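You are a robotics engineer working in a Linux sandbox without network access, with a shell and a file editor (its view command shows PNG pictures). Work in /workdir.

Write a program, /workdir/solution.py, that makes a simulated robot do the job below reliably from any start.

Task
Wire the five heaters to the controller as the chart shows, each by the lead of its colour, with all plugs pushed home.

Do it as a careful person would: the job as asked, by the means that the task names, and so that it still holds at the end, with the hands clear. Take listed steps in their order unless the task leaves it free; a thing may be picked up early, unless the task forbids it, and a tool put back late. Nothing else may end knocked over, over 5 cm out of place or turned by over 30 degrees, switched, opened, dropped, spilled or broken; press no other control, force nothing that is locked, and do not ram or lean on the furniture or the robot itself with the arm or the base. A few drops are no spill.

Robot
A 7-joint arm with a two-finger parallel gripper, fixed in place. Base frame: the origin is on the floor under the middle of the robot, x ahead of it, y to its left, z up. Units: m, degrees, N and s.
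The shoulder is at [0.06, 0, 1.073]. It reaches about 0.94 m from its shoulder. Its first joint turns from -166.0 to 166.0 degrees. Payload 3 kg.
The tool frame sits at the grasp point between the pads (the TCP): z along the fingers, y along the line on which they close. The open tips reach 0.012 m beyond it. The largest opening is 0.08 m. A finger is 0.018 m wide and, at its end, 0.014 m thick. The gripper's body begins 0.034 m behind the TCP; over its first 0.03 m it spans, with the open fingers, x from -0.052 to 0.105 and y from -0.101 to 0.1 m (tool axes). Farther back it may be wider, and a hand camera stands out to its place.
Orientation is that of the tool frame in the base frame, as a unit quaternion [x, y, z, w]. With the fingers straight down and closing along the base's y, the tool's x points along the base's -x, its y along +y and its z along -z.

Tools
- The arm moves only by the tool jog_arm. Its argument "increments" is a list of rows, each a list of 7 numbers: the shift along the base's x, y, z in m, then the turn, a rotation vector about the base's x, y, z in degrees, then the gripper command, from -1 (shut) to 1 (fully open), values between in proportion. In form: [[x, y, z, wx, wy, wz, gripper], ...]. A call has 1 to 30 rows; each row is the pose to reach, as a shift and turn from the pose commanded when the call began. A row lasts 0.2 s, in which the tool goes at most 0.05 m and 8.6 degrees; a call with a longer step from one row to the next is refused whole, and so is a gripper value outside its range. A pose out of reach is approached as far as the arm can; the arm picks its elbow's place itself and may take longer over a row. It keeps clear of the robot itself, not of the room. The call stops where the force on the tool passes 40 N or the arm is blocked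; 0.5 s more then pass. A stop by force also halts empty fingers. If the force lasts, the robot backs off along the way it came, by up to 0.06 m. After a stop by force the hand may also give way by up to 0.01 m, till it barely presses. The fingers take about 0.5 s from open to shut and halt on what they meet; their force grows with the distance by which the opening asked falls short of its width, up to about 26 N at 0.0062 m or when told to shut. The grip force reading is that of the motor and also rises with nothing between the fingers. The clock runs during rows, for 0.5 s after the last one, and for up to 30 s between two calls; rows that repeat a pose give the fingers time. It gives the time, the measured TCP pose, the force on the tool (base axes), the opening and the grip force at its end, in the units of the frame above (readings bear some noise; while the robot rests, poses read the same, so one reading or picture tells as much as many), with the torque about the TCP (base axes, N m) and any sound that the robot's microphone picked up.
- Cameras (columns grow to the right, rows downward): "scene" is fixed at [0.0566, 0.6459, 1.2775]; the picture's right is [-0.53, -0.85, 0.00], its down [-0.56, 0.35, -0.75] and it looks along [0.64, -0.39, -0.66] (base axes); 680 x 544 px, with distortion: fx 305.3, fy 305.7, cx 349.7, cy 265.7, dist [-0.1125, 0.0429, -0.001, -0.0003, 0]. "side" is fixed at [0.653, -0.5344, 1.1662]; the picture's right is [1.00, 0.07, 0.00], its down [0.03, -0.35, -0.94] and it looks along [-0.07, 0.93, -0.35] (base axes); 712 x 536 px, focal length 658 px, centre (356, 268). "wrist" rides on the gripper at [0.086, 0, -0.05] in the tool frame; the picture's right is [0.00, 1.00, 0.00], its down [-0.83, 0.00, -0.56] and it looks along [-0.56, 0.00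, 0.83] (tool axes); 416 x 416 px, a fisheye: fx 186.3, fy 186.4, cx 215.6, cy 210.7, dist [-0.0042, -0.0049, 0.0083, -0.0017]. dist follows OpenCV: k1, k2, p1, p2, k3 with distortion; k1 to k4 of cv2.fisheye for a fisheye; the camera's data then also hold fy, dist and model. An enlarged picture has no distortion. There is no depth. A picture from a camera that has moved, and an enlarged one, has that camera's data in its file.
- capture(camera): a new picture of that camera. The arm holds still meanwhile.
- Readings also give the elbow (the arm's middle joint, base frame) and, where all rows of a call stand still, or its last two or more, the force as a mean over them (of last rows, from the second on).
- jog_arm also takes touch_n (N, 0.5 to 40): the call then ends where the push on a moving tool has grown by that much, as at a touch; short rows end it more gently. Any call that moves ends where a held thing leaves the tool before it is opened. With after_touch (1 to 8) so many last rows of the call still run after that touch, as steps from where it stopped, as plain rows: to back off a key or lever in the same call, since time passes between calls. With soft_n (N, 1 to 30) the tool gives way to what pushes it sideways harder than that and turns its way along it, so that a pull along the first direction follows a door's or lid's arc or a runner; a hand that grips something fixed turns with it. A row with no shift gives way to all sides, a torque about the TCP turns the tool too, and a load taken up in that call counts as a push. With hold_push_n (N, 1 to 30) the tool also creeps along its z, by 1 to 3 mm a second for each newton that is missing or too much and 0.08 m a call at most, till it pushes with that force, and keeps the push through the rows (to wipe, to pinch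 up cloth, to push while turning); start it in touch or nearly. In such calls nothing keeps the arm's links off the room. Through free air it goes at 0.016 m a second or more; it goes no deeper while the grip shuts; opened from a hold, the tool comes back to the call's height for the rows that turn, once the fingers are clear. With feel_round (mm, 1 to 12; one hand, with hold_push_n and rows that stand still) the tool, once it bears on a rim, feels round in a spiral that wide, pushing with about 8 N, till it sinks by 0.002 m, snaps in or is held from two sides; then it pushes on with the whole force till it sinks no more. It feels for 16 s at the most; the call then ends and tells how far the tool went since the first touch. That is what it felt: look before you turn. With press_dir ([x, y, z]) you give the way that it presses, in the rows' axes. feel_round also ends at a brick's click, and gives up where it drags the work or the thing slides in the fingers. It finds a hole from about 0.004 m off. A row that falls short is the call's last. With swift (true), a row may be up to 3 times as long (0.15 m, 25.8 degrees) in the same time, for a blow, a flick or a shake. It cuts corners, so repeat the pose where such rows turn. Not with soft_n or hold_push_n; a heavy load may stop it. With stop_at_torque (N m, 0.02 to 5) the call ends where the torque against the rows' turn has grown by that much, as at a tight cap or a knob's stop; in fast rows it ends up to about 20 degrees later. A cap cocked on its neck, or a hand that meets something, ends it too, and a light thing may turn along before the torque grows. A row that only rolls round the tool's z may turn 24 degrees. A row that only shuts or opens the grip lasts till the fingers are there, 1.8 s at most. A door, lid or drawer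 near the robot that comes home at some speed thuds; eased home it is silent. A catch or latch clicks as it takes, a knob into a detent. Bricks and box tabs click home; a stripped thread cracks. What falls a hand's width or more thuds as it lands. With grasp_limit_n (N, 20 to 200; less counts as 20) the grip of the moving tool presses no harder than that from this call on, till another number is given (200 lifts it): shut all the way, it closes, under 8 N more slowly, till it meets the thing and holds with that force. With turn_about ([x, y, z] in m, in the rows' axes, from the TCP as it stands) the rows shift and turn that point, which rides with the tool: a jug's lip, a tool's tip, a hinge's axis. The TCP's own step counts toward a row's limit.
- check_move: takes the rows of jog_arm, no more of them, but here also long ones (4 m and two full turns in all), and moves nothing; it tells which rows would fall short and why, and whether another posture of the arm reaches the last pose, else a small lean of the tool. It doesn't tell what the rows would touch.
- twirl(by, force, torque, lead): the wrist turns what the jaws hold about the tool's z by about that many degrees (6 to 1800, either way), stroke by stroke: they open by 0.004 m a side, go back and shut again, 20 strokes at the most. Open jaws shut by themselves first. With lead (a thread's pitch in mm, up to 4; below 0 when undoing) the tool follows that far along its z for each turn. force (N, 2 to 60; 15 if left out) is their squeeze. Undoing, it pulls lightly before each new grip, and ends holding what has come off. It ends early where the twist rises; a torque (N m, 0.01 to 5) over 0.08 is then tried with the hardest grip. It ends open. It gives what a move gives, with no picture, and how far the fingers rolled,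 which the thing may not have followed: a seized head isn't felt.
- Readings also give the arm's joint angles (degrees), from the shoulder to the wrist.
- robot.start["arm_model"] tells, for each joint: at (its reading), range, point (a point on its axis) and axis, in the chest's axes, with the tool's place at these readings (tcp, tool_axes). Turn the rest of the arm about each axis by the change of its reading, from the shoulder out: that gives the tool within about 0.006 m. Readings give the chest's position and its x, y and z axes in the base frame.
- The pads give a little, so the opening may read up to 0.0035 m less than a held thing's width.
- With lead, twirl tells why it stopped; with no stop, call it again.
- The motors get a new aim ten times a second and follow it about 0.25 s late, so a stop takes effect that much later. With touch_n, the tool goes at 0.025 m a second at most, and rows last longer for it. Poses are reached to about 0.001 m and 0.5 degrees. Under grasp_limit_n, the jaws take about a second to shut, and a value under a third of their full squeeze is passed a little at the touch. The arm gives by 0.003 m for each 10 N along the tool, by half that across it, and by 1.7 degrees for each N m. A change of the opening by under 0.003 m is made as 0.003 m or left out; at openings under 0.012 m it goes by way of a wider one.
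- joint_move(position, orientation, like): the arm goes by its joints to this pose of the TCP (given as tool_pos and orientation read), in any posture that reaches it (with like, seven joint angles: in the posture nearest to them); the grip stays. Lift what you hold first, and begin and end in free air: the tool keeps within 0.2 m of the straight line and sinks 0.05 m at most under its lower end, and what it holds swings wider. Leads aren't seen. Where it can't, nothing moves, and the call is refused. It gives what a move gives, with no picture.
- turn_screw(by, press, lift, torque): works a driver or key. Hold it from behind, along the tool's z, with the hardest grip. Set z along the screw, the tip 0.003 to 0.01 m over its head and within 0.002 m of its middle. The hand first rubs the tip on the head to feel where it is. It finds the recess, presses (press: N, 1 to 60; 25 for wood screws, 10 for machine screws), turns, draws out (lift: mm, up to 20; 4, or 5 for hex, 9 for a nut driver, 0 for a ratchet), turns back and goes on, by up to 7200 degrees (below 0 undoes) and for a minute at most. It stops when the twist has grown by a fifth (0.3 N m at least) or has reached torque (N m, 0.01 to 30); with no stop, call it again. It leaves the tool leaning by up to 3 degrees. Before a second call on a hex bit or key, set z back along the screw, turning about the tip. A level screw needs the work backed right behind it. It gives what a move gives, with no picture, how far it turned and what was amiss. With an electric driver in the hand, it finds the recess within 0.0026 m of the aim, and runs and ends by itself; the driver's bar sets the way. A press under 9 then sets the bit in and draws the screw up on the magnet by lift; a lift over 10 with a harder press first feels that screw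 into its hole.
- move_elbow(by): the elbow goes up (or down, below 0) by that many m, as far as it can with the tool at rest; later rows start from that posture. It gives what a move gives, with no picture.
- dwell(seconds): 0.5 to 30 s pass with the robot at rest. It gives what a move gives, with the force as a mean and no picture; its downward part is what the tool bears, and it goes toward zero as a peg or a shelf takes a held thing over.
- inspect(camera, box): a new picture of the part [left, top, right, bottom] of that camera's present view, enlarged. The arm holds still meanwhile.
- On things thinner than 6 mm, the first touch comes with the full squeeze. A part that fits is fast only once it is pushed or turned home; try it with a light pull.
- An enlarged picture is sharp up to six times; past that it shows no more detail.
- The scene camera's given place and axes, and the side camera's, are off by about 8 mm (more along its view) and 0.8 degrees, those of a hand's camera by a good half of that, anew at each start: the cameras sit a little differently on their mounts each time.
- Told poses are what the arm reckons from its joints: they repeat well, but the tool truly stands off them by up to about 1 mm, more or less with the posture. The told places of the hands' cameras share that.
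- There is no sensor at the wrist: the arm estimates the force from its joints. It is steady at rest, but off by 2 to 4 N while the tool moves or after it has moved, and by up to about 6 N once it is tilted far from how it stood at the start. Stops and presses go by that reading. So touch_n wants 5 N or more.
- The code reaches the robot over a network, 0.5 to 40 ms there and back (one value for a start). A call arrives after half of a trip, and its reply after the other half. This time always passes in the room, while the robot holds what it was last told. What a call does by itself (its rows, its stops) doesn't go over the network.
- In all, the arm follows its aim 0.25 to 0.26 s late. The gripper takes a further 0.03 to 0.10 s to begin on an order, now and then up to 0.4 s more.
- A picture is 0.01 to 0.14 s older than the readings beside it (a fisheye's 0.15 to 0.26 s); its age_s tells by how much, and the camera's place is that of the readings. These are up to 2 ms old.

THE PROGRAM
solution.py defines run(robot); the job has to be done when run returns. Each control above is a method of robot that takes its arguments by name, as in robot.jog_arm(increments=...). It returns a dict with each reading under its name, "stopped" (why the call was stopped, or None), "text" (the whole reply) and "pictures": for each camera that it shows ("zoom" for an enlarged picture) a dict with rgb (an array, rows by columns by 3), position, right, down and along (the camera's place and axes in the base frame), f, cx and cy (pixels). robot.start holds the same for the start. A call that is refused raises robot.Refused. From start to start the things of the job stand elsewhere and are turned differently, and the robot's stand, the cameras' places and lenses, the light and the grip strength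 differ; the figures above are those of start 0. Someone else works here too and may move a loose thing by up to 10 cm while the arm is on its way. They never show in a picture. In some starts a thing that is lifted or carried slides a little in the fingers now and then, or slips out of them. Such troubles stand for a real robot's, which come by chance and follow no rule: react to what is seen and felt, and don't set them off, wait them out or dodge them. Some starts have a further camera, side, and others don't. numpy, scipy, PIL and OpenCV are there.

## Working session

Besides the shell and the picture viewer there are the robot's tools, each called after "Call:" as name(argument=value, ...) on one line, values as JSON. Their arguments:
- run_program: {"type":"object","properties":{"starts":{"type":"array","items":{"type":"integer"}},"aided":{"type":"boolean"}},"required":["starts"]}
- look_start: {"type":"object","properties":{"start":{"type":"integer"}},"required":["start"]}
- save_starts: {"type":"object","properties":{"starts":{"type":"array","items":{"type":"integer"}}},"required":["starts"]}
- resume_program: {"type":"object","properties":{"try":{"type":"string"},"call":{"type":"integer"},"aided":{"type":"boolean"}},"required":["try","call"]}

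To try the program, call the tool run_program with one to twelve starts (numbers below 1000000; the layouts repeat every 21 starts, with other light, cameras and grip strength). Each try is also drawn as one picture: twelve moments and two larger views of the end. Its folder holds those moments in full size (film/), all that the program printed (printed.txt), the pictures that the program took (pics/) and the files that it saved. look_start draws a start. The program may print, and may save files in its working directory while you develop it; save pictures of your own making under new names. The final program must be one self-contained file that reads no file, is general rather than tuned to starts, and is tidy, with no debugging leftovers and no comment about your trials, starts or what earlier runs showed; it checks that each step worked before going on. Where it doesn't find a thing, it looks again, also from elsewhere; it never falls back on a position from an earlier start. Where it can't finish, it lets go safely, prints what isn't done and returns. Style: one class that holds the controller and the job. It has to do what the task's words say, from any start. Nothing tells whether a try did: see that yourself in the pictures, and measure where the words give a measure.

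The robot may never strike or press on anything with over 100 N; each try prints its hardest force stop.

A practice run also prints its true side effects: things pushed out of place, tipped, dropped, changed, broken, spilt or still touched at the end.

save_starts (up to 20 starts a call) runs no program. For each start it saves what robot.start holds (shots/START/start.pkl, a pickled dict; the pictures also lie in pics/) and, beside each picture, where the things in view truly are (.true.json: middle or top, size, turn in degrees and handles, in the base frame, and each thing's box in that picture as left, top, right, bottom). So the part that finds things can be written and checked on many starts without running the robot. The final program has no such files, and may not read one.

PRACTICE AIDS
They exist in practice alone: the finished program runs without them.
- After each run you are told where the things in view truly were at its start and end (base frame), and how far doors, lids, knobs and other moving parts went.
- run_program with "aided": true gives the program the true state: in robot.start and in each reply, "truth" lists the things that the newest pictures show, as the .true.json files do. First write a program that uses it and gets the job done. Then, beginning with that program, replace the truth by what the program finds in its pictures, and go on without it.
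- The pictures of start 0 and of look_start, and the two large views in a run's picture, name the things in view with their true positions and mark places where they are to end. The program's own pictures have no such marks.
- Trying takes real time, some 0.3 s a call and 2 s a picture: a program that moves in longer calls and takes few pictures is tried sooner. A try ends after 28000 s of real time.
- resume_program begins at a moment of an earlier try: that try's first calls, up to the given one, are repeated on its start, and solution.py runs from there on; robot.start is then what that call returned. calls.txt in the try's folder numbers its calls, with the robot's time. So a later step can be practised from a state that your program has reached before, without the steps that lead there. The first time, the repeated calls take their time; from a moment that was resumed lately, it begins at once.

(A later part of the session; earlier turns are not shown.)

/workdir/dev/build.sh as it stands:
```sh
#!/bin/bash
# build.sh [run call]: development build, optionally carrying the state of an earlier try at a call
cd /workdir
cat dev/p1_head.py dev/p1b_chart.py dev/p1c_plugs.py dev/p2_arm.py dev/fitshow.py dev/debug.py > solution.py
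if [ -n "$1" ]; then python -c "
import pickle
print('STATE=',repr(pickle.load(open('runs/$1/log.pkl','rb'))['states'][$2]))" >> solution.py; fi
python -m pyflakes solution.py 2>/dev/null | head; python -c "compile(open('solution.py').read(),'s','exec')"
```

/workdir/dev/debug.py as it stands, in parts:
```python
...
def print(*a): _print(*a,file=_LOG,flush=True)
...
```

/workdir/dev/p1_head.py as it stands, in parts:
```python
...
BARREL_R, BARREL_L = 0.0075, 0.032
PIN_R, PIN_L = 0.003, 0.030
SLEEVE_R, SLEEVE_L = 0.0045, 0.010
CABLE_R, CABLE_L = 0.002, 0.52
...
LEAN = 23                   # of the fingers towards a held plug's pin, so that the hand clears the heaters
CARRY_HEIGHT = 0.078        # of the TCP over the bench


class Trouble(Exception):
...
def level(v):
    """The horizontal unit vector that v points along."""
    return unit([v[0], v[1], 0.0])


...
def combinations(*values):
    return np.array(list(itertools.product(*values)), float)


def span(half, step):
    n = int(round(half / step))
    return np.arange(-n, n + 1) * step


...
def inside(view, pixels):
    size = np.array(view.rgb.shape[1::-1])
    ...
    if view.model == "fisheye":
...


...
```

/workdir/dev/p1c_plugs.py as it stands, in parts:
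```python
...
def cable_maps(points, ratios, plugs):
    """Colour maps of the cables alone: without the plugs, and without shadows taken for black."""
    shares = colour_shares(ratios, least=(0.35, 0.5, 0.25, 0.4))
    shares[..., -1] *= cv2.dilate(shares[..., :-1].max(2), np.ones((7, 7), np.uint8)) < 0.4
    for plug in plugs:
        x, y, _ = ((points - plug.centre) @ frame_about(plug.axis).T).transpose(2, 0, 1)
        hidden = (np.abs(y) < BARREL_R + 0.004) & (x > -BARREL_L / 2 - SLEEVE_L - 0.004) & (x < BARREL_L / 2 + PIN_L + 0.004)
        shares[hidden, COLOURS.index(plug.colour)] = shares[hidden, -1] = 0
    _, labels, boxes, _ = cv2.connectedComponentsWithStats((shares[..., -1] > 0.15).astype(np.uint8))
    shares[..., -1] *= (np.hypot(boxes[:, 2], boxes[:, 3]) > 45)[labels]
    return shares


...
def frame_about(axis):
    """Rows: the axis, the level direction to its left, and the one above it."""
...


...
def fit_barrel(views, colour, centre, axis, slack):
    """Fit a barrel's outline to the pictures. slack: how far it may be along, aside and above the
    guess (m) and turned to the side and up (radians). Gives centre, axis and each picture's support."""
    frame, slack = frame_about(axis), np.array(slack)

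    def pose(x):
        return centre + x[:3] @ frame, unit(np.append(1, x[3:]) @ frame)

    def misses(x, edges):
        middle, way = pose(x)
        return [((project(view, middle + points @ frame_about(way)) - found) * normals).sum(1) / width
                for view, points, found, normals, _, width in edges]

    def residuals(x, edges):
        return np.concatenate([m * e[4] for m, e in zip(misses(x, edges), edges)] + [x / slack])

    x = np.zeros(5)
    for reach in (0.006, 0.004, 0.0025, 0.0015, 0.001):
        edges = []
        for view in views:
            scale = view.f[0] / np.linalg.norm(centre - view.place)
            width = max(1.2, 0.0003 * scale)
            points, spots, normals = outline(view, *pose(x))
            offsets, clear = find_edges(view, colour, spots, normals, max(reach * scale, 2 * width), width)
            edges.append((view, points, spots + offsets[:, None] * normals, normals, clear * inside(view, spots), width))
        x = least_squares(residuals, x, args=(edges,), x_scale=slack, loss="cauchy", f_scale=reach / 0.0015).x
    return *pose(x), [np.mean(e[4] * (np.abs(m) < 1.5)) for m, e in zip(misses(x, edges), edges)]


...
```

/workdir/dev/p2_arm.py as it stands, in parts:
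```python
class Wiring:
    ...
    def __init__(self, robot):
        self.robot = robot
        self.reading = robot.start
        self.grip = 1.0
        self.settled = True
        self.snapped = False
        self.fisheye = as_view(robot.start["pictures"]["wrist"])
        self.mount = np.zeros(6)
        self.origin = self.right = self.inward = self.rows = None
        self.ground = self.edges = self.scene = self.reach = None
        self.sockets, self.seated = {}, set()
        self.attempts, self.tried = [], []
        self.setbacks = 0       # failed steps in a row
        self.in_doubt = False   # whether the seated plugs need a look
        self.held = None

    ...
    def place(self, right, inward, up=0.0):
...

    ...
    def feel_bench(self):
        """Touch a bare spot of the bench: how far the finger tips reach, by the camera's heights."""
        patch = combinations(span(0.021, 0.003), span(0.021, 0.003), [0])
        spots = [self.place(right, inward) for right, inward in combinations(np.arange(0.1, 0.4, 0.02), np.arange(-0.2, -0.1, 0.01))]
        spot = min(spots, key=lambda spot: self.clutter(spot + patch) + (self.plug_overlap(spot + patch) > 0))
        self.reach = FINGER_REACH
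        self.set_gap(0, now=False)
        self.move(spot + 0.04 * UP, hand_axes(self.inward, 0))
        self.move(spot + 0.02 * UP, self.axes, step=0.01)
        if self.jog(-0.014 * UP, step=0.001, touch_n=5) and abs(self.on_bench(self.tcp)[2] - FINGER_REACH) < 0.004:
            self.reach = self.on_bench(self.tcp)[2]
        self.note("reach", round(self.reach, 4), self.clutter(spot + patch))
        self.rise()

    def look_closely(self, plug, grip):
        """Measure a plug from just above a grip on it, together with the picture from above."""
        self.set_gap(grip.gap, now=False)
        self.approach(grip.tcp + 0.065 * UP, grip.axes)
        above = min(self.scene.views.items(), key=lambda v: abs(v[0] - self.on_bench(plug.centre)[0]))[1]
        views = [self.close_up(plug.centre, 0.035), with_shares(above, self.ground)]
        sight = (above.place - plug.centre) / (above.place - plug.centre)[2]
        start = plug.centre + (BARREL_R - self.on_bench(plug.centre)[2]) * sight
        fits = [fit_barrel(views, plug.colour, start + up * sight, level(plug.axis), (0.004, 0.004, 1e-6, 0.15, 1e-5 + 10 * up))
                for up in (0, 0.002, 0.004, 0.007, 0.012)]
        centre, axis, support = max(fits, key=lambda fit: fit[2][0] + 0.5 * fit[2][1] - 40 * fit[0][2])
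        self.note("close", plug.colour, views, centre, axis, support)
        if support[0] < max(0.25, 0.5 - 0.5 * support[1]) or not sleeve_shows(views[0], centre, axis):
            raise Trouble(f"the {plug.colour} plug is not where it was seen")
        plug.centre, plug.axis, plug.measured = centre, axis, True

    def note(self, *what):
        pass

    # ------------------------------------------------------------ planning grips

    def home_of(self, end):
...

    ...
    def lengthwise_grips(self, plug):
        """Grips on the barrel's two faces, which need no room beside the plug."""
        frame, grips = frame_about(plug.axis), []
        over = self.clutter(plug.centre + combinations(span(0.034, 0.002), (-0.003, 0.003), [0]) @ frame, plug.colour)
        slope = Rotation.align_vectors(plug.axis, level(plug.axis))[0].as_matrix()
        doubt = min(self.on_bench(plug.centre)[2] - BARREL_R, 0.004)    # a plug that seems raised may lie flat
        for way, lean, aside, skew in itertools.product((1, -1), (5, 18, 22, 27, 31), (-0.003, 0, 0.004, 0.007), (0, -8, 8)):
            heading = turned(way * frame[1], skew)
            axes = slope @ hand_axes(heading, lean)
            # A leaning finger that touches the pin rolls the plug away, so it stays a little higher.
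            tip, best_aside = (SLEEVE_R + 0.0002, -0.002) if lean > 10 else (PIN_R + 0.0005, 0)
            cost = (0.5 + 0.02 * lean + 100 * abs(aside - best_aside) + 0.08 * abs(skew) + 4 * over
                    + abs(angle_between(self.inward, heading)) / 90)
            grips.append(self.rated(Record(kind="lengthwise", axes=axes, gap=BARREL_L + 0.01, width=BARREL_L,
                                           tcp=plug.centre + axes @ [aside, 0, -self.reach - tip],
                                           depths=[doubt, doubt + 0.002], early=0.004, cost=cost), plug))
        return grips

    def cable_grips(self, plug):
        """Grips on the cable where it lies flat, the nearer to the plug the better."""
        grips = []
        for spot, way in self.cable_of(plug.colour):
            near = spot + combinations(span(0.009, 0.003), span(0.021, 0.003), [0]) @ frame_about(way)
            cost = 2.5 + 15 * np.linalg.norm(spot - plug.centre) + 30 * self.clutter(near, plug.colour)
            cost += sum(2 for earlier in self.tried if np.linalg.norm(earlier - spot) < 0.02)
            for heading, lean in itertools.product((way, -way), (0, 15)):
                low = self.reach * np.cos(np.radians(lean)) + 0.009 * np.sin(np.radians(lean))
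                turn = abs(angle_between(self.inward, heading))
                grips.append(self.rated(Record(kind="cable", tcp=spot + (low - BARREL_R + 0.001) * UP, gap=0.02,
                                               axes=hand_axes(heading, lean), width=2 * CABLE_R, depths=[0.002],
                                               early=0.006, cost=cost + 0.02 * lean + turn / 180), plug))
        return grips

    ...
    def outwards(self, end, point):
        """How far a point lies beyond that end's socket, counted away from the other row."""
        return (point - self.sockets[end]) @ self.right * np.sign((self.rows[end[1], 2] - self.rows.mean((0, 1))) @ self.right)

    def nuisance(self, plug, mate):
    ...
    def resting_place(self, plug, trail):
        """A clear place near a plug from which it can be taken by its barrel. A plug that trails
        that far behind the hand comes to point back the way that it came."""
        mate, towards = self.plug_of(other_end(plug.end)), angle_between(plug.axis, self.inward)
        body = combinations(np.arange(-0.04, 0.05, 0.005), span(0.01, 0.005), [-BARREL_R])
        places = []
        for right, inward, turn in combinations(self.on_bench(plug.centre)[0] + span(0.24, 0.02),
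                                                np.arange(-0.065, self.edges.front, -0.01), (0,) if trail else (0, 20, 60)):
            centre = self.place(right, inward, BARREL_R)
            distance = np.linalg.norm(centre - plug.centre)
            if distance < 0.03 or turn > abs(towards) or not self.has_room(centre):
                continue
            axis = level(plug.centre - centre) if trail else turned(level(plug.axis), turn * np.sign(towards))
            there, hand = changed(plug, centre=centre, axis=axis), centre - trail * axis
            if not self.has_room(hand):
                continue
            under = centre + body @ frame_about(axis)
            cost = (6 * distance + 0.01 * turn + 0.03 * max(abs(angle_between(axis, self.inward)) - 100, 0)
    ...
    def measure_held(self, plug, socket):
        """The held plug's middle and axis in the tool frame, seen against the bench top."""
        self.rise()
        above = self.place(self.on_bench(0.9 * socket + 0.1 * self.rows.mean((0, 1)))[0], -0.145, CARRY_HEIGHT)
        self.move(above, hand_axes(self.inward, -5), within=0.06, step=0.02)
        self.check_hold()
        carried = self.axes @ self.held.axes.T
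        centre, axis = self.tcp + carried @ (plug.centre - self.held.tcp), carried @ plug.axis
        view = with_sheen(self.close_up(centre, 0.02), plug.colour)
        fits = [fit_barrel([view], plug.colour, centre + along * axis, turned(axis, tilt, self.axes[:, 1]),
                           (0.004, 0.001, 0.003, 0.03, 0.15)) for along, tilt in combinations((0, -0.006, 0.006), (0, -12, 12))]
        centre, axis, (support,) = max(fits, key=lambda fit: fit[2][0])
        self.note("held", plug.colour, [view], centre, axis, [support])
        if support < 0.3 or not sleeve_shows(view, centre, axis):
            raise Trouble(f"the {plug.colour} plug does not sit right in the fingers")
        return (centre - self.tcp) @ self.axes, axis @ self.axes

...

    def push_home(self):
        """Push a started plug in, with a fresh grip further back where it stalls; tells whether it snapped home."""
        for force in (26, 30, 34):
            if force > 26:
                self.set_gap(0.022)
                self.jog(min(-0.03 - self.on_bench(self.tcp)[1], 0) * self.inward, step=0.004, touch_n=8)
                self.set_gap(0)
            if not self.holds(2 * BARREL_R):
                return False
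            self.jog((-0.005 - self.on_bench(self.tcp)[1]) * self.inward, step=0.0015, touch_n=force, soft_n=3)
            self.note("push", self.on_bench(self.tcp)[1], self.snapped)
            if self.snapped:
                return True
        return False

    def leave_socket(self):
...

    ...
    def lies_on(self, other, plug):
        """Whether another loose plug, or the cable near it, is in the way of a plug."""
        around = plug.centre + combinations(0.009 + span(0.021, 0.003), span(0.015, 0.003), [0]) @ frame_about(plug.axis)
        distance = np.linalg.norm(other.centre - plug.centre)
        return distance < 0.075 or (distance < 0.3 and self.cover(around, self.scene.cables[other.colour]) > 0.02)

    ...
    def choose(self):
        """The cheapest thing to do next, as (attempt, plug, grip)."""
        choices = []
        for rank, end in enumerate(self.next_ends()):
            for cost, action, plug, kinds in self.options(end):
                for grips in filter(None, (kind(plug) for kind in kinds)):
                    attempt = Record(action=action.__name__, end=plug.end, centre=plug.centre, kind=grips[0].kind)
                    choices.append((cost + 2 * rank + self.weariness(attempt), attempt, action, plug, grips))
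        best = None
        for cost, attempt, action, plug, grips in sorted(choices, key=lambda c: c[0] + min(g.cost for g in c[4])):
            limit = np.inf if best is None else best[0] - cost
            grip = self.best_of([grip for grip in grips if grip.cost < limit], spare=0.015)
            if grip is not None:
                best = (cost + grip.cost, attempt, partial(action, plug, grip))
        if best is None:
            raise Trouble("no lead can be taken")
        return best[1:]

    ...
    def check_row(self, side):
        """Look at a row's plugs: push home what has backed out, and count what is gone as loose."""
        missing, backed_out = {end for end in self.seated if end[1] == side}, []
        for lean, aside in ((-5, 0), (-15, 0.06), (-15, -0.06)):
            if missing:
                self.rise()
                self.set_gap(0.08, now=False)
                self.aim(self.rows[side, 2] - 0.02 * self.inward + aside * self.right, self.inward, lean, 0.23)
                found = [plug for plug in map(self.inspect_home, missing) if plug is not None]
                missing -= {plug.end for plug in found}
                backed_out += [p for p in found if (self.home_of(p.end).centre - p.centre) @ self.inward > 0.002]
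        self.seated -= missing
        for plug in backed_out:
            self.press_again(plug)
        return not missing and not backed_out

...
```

```bash
cd /workdir; for f in runs/02[5678]_*/log.txt runs/03[01]_*/log.txt; do python - "$f" <<'E'
import sys,re
L=open(sys.argv[1]).read().split('\n'); last=0
for i,l in enumerate(L):
    m=re.search(r"stops so far: (\d+), the hardest at (\d+)",l)
    if m and int(m[1])>last:
        last=int(m[1]); print(sys.argv[1],m[0])
        if last<3:
            for x in L[i-3:i+1]: print('    ',re.sub(r"q\[[^]]*\]","",x)[:230])
E
done | head -70
```

```text
runs/026_start29/log.txt stops so far: 1, the hardest at 40
     close 437 black at [ -81.3 -145.2    7.5] yaw 88.0 pitch -0.0 sup [0.76 0.81] sleeve True
     grip 438 black0 [-81, -145, 7] 88 gap 0.028 cost 0.12 up 8.5
        #439 t955.0 d[-1.6, 0.8, -41.0] w[0, 0, -2]  p[-77.6, -145.3, 39.8] F[-1, 1, 1] g0.0285  
        #440 t957.3 d[-0.7, 0.0, -23.8] w[0, 0, 0] {'touch_n': 6} p[-78.4, -145.0, 16.8] F[0, 2, -1] g0.0285  ['stops so far: 1, the hardest at 40 N', 'stopped in row 8: the force on the tool passed its limit at 40 N (the readings are 
runs/026_start40/log.txt stops so far: 1, the hardest at 40
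     grip 651 black1 [231, -225, 8] -19 gap 0.028 cost 0.12 up 8.5
        #652 t1183.1 d[0.8, -0.6, -40.7] w[0, 0, 1]  p[229.3, -227.2, 40.2] F[-1, 0, 1] g0.0277  
        #653 t1185.4 d[0.4, -0.3, -24.2] w[0, 0, 0] {'touch_n': 6} p[229.6, -227.5, 16.3] F[-2, -2, 3] g0.0277  
        #654 t1186.2 d[0.0, 0.0, 0.0] w[0, 0, 0]  p[229.7, -228.2, 16.4] F[-1, -2, 3] g0.022  ['stops so far: 1, the hardest at 40 N', 'stopped in row 1: the force on the tool passed its limit at 40 N (the readings are from after the s
runs/026_start40/log.txt stops so far: 2, the hardest at 43
     push 739 -15.7 1
        #740 t1362.8 d[0.0, 0.0, 0.0] w[0, 0, 0]  p[446.9, -15.8, 40.7] F[-1, 0, 1] g0.0277  ['stops so far: 1, the hardest at 40 N']
        #741 t1364.2 d[0.0, -30.0, 45.0] w[0, 0, 0]  p[447.2, -45.2, 85.5] F[-2, 0, -2] g0.0277  ['stops so far: 1, the hardest at 40 N']
        #742 t1365.6 d[-116.3, -5.3, 87.9] w[-16, 15, 0]  p[379.7, -54.7, 131.9] F[-2, 1, 0] g0.0763  ['stops so far: 2, the hardest at 43 N', 'stopped in row 5: the force on the tool passed its limit at 43 N (the readings are from aft
runs/026_start40/log.txt stops so far: 3, the hardest at 45
runs/027_start50/log.txt stops so far: 1, the hardest at 40
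     plugs red1 [564, -73, 7] -95 | red0 [-4, -22, 7] 85 | yellow0 [-208, -30, 7] 80 | yellow1 [352, -111, 7] -95 | green0 [-160, -80, 7] 90 | green1 [405, -31, 7] -85 | blue0 [-215, -171, 7] 85 | blue1 [350, -209, 7] -95 | black1 [407
        #43 t55.5 d[240.7, 42.3, -195.1] w[5, -6, 0]  p[100.2, -149.8, 39.8] F[0, -1, -1] g0.0  
        #44 t56.4 d[-0.2, -0.2, -19.8] w[0, 0, 0]  p[99.5, -150.3, 20.5] F[0, 0, 0] g0.0  
        #45 t58.1 d[0.0, 0.0, -16.0] w[0, 0, 0] {'touch_n': 5} p[100.0, -150.5, 12.4] F[0, 0, 0] g0.0  ['stops so far: 1, the hardest at 40 N', 'stopped in row 6: the force on the tool passed its limit at 40 N (the readings are from af
runs/031_start0/log.txt stops so far: 1, the hardest at 40
        #114 t194.4 d[0.0, 0.0, 0.0] w[0, 0, 0]  p[355.0, -28.8, 23.8] F[-1, 1, 0] g0.0  
        #115 t195.7 d[0.0, 0.0, 0.0] w[0, 0, 0]  p[355.0, -28.8, 23.9] F[-1, 1, 0] g0.0418  
        #116 t197.1 d[0.0, 0.2, -3.3] w[0, 0, 0] {'touch_n': 6} p[355.2, -27.9, 22.7] F[-2, 0, 5] g0.0418  
        #117 t197.8 d[0.0, 0.0, 0.0] w[0, 0, 0]  p[354.9, -27.2, 22.6] F[0, 0, 0] g0.022  ['stops so far: 1, the hardest at 40 N', 'stopped in row 1: the force on the tool passed its limit at 40 N (the readings are from after the stop)
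runs/031_start0/log.txt stops so far: 2, the hardest at 40
        #703 t1270.2 d[-0.2, 0.2, -51.0] w[0, 0, 0]  p[368.2, -258.7, 37.0] F[1, 1, 1] g0.0198  ['stops so far: 1, the hardest at 40 N']
        #704 t1271.9 d[0.0, 0.1, -22.4] w[0, 0, 0] {'touch_n': 6} p[368.0, -258.4, 14.3] F[0, 1, 1] g0.0198  ['stops so far: 1, the hardest at 40 N']
        #705 t1273.3 d[0.2, -0.3, -3.7] w[0, 0, 0] {'touch_n': 6} p[368.8, -258.7, 11.4] F[1, 0, 2] g0.0198  ['stops so far: 1, the hardest at 40 N']
        #706 t1274.0 d[0.0, 0.0, 0.0] w[0, 0, 0]  p[368.5, -259.1, 11.4] F[1, 0, 0] g0.0139  ['stops so far: 2, the hardest at 40 N', 'stopped in row 1: the force on the tool passed its limit at 40 N (the readings are from after the st
runs/031_start0/log.txt stops so far: 3, the hardest at 40
runs/031_start0/log.txt stops so far: 4, the hardest at 40
runs/031_start0/log.txt stops so far: 5, the hardest at 40
runs/031_start0/log.txt stops so far: 6, the hardest at 40
runs/031_start0/log.txt stops so far: 7, the hardest at 40
runs/031_start0/log.txt stops so far: 8, the hardest at 40
runs/031_start0/log.txt stops so far: 9, the hardest at 40
runs/031_start0/log.txt stops so far: 10, the hardest at 40
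runs/031_start0/log.txt stops so far: 11, the hardest at 40
runs/031_start0/log.txt stops so far: 12, the hardest at 40
runs/031_start0/log.txt stops so far: 13, the hardest at 40
runs/031_start66/log.txt stops so far: 1, the hardest at 40
        #598 t1085.2 d[-0.3, 0.5, -51.5] w[0, 0, 0]  p[257.9, -256.5, 37.5] F[1, -1, 1] g0.0196  
        #599 t1086.9 d[0.4, -0.1, -21.6] w[0, 0, 0] {'touch_n': 6} p[258.0, -256.1, 15.8] F[0, 0, 2] g0.0196  
        #600 t1088.2 d[0.2, -0.5, -3.9] w[0, 0, 0] {'touch_n': 6} p[258.2, -257.0, 12.8] F[0, 1, 5] g0.0195  
        #601 t1089.0 d[0.0, 0.0, 0.0] w[0, 0, 0]  p[258.2, -257.3, 12.8] F[0, -1, 7] g0.0077  ['stops so far: 1, the hardest at 40 N', 'stopped in row 1: the force on the tool passed its limit at 40 N (the readings are from after the s
runs/031_start66/log.txt stops so far: 2, the hardest at 40
        #672 t1229.8 d[0.7, 0.2, -50.8] w[0, 0, 0]  p[271.4, -233.6, 37.3] F[-1, 0, 1] g0.0199  ['stops so far: 1, the hardest at 40 N']
        #673 t1231.5 d[-0.4, -0.5, -21.4] w[0, 0, 0] {'touch_n': 6} p[271.0, -234.3, 16.6] F[0, 1, 1] g0.0199  ['stops so far: 1, the hardest at 40 N']
        #674 t1233.0 d[0.0, 0.2, -4.7] w[0, 0, 0] {'touch_n': 6} p[270.9, -234.6, 13.0] F[0, 0, 4] g0.0198  ['stops so far: 1, the hardest at 40 N']
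        #675 t1233.9 d[0.0, 0.0, 0.0] w[0, 0, 0]  p[270.5, -234.7, 12.9] F[0, 1, 2] g0.0  ['stops so far: 2, the hardest at 40 N', 'stopped in row 1: the force on the tool passed its limit at 40 N (the readings are from after the stop)
runs/031_start66/log.txt stops so far: 3, the hardest at 40
runs/031_start66/log.txt stops so far: 4, the hardest at 40
runs/031_start66/log.txt stops so far: 5, the hardest at 40
runs/031_start66/log.txt stops so far: 6, the hardest at 40
runs/031_start70/log.txt stops so far: 1, the hardest at 40
        #686 t1215.0 d[-0.3, 0.4, -51.1] w[0, 0, 0]  p[345.9, -257.0, 38.2] F[-3, 0, 0] g0.0202  
        #687 t1216.7 d[-0.2, 0.3, -22.0] w[0, 0, 0] {'touch_n': 6} p[345.3, -256.6, 15.7] F[-2, 1, 1] g0.0202  
        #688 t1218.0 d[0.3, -0.1, -3.5] w[0, 0, 0] {'touch_n': 6} p[345.4, -256.6, 13.2] F[-3, 0, 3] g0.0202  
        #689 t1218.8 d[0.0, 0.0, 0.0] w[0, 0, 0]  p[345.4, -256.4, 13.2] F[-2, 0, 2] g0.0028  ['stops so far: 1, the hardest at 40 N', 'stopped in row 1: the force on the tool passed its limit at 40 N (the readings are from after the s
runs/031_start70/log.txt stops so far: 2, the hardest at 40
     Trying again: the lead was caught or lost on the way.
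        #713 t1267.4 d[-71.8, -32.4, 0.0] w[-1, 0, -1] {'touch_n': 14} p[338.1, -237.5, 77.7] F[-2, 1, 1] g0.0028  ['stops so far: 1, the hardest at 40 N']
        #714 t1271.3 d[0.0, 0.0, -64.3] w[0, 0, 0] {'touch_n': 6} p[338.6, -237.3, 13.7] F[-2, 0, 2] g0.0028  ['stops so far: 1, the hardest at 40 N']
        #715 t1272.0 d[0.0, 0.0, 0.0] w[0, 0, 0]  p[339.2, -237.7, 13.2] F[-1, 0, 1] g0.0148  ['stops so far: 2, the hardest at 40 N', 'stopped in row 1: the force on the tool passed its limit at 40 N (the readings are from after the s
runs/031_start70/log.txt stops so far: 3, the hardest at 40
runs/031_start70/log.txt stops so far: 4, the hardest at 40
runs/031_start70/log.txt stops so far: 5, the hardest at 40
runs/031_start70/log.txt stops so far: 6, the hardest at 40
```

```bash
cd /workdir; cp dev/p2_arm.py dev/p2_arm_v5.py; python - <<'E'
p='dev/p2_arm.py'; s=open(p).read()
def rep(a,b):
    global s
    assert s.count(a)==1,(s.count(a),a)
    s=s.replace(a,b)
rep("""        self.sockets, self.seated = {}, set()
""","""        self.sockets, self.seated, self.pressed_again = {}, set(), set()
""")
rep("width=2 * CABLE_R, depths=[0.002],","width=2 * CABLE_R, depths=[0.005],")
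rep('''    def push_home(self):
        """Push a started plug in, with a fresh grip further back where it stalls; tells whether it snapped home."""
        for force in (26, 30, 34):
            if force > 26:
''','''    def push_home(self, forces=PUSHES):
        """Push a started plug in, with a fresh grip further back where it stalls; tells whether it snapped home."""
        for force in forces:
            if force > forces[0]:
''')
rep('''        self.snapped = False
        self.push_home()
        self.leave_socket()
''','''        self.snapped = False
        self.push_home(PUSHES if plug.end in self.pressed_again else PUSHES[:1])
        self.pressed_again.add(plug.end)
        self.leave_socket()
''')
rep('''        missing, backed_out = {end for end in self.seated if end[1] == side}, []
''','''        missing, found = {end for end in self.seated if end[1] == side}, []
''')
rep('''                found = [plug for plug in map(self.inspect_home, missing) if plug is not None]
                missing -= {plug.end for plug in found}
                backed_out += [p for p in found if (self.home_of(p.end).centre - p.centre) @ self.inward > 0.002]
        self.seated -= missing
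''','''                found += [plug for plug in map(self.inspect_home, sorted(missing)) if plug is not None]
                missing -= {plug.end for plug in found}
        self.seated -= missing
        gaps = [(self.home_of(plug.end).centre - plug.centre) @ self.inward for plug in found]
        usual = np.median([*gaps, 0.0005])      # the camera's own error, shared by the row
        backed_out = [plug for plug, gap in zip(found, gaps)
                      if gap > 0.002 or (gap > usual + 0.0008 and plug.end not in self.pressed_again)]
''')
rep('"""The cheapest thing to do next, as (attempt, plug, grip)."""','"""The cheapest thing to do next: a record of the attempt, and the action that makes it."""')
open(p,'w').write(s)
p='dev/p1_head.py'; s=open(p).read()
rep("""CARRY_HEIGHT = 0.078        # of the TCP over the bench
""","""CARRY_HEIGHT = 0.078        # of the TCP over the bench
PUSHES = (26, 30, 34)       # N, one after the other until a plug is home
""")
open(p,'w').write(s)
E
dev/build.sh; awk 'length>120{print FILENAME": "FNR": "length}' dev/p1_head.py dev/p1b_chart.py dev/p1c_plugs.py dev/p2_arm.py
```

```text
dev/p1c_plugs.py: 82: 125
dev/p1c_plugs.py: 165: 121
dev/p2_arm.py: 294: 133
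dev/p2_arm.py: 313: 128
dev/p2_arm.py: 387: 125
dev/p2_arm.py: 426: 127
dev/p2_arm.py: 453: 124
dev/p2_arm.py: 570: 128
dev/p2_arm.py: 697: 121
```

```bash
cd /workdir; python - <<'E'
def edit(p,pairs):
    s=open(p).read()
    for a,b in pairs:
        assert s.count(a)==1,(s.count(a),a)
        s=s.replace(a,b)
    open(p,'w').write(s)
edit('dev/p1c_plugs.py',[
("""        hidden = (np.abs(y) < BARREL_R + 0.004) & (x > -BARREL_L / 2 - SLEEVE_L - 0.004) & (x < BARREL_L / 2 + PIN_L + 0.004)
""","""        beyond = np.abs(x) - BARREL_L / 2 - np.where(x > 0, PIN_L, SLEEVE_L)
        hidden = (np.abs(y) < BARREL_R + 0.004) & (beyond < 0.004)
"""),
("""            edges.append((view, points, spots + offsets[:, None] * normals, normals, clear * inside(view, spots), width))
""","""            found = spots + offsets[:, None] * normals
            edges.append((view, points, found, normals, clear * inside(view, spots), width))
"""),
])
edit('dev/p2_arm.py',[
("""        spots = [self.place(right, inward) for right, inward in combinations(np.arange(0.1, 0.4, 0.02), np.arange(-0.2, -0.1, 0.01))]
""","""        spots = [self.place(*spot) for spot in combinations(np.arange(0.1, 0.4, 0.02), np.arange(-0.2, -0.1, 0.01))]
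"""),
("""        fits = [fit_barrel(views, plug.colour, start + up * sight, level(plug.axis), (0.004, 0.004, 1e-6, 0.15, 1e-5 + 10 * up))
                for up in (0, 0.002, 0.004, 0.007, 0.012)]
""","""        fits = [fit_barrel(views, plug.colour, start + up * sight, level(plug.axis),
                           (0.004, 0.004, 1e-6, 0.15, 1e-5 + 10 * up)) for up in (0, 0.002, 0.004, 0.007, 0.012)]
"""),
("""        for way, lean, aside, skew in itertools.product((1, -1), (5, 18, 22, 27, 31), (-0.003, 0, 0.004, 0.007), (0, -8, 8)):
""","""        for way, lean, aside, skew in itertools.product((1, -1), (5, 18, 22, 27, 31),
                                                        (-0.003, 0, 0.004, 0.007), (0, -8, 8)):
"""),
("""        return (point - self.sockets[end]) @ self.right * np.sign((self.rows[end[1], 2] - self.rows.mean((0, 1))) @ self.right)
""","""        away = np.sign((self.rows[end[1], 2] - self.rows.mean((0, 1))) @ self.right)
        return away * (point - self.sockets[end]) @ self.right
"""),
("""                                                np.arange(-0.065, self.edges.front, -0.01), (0,) if trail else (0, 20, 60)):
""","""                                                np.arange(-0.065, self.edges.front, -0.01),
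                                                (0,) if trail else (0, 20, 60)):
"""),
("""                           (0.004, 0.001, 0.003, 0.03, 0.15)) for along, tilt in combinations((0, -0.006, 0.006), (0, -12, 12))]
""","""                           (0.004, 0.001, 0.003, 0.03, 0.15))
                for along, tilt in combinations((0, -0.006, 0.006), (0, -12, 12))]
"""),
("""        around = plug.centre + combinations(0.009 + span(0.021, 0.003), span(0.015, 0.003), [0]) @ frame_about(plug.axis)
""","""        patch = combinations(0.009 + span(0.021, 0.003), span(0.015, 0.003), [0])
        around = plug.centre + patch @ frame_about(plug.axis)
"""),
])
E
cat > dev/final.sh <<'E'
#!/bin/bash
cd /workdir
python - <<'P'
import re
s=''.join(open('dev/'+f).read() for f in ('p1_head.py','p1b_chart.py','p1c_plugs.py','p2_arm.py'))
s=s.replace('    def note(self, *what):\n        pass\n\n','')
s=re.sub(r'\n *self\.note\(.*','',s)
s=re.sub(r'\n{4,}','\n\n\n',s)
open('solution.py','w').write(s)
P
python -m pyflakes solution.py; python -c "compile(open('solution.py').read(),'s','exec')"; awk 'length>120{print FNR": "length}' solution.py; grep -n "note" solution.py; wc solution.py
E
chmod +x dev/final.sh; dev/final.sh; cp solution.py dev/final_candidate1.py; dev/build.sh; python - <<'E'
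import ast,collections
s=open('/workdir/dev/final_candidate1.py').read(); t=ast.parse(s)
names=collections.Counter()
for n in ast.walk(t):
    if isinstance(n,ast.Name): names[n.id]+=1
    if isinstance(n,ast.Attribute): names[n.attr]+=1
for n in ast.walk(t):
    if isinstance(n,ast.FunctionDef) and names[n.name]==0: print('unused def',n.name)
print([k for k,v in names.items() if k.isupper() and v<2])
E
```

```text
 1379  8503 72578 solution.py
unused def __init__
['INTER_LINEAR', 'THRESH_OTSU', 'INTER_AREA', 'INTER_CUBIC', 'BORDER_CONSTANT']
python3.13: No module named pyflakes
```

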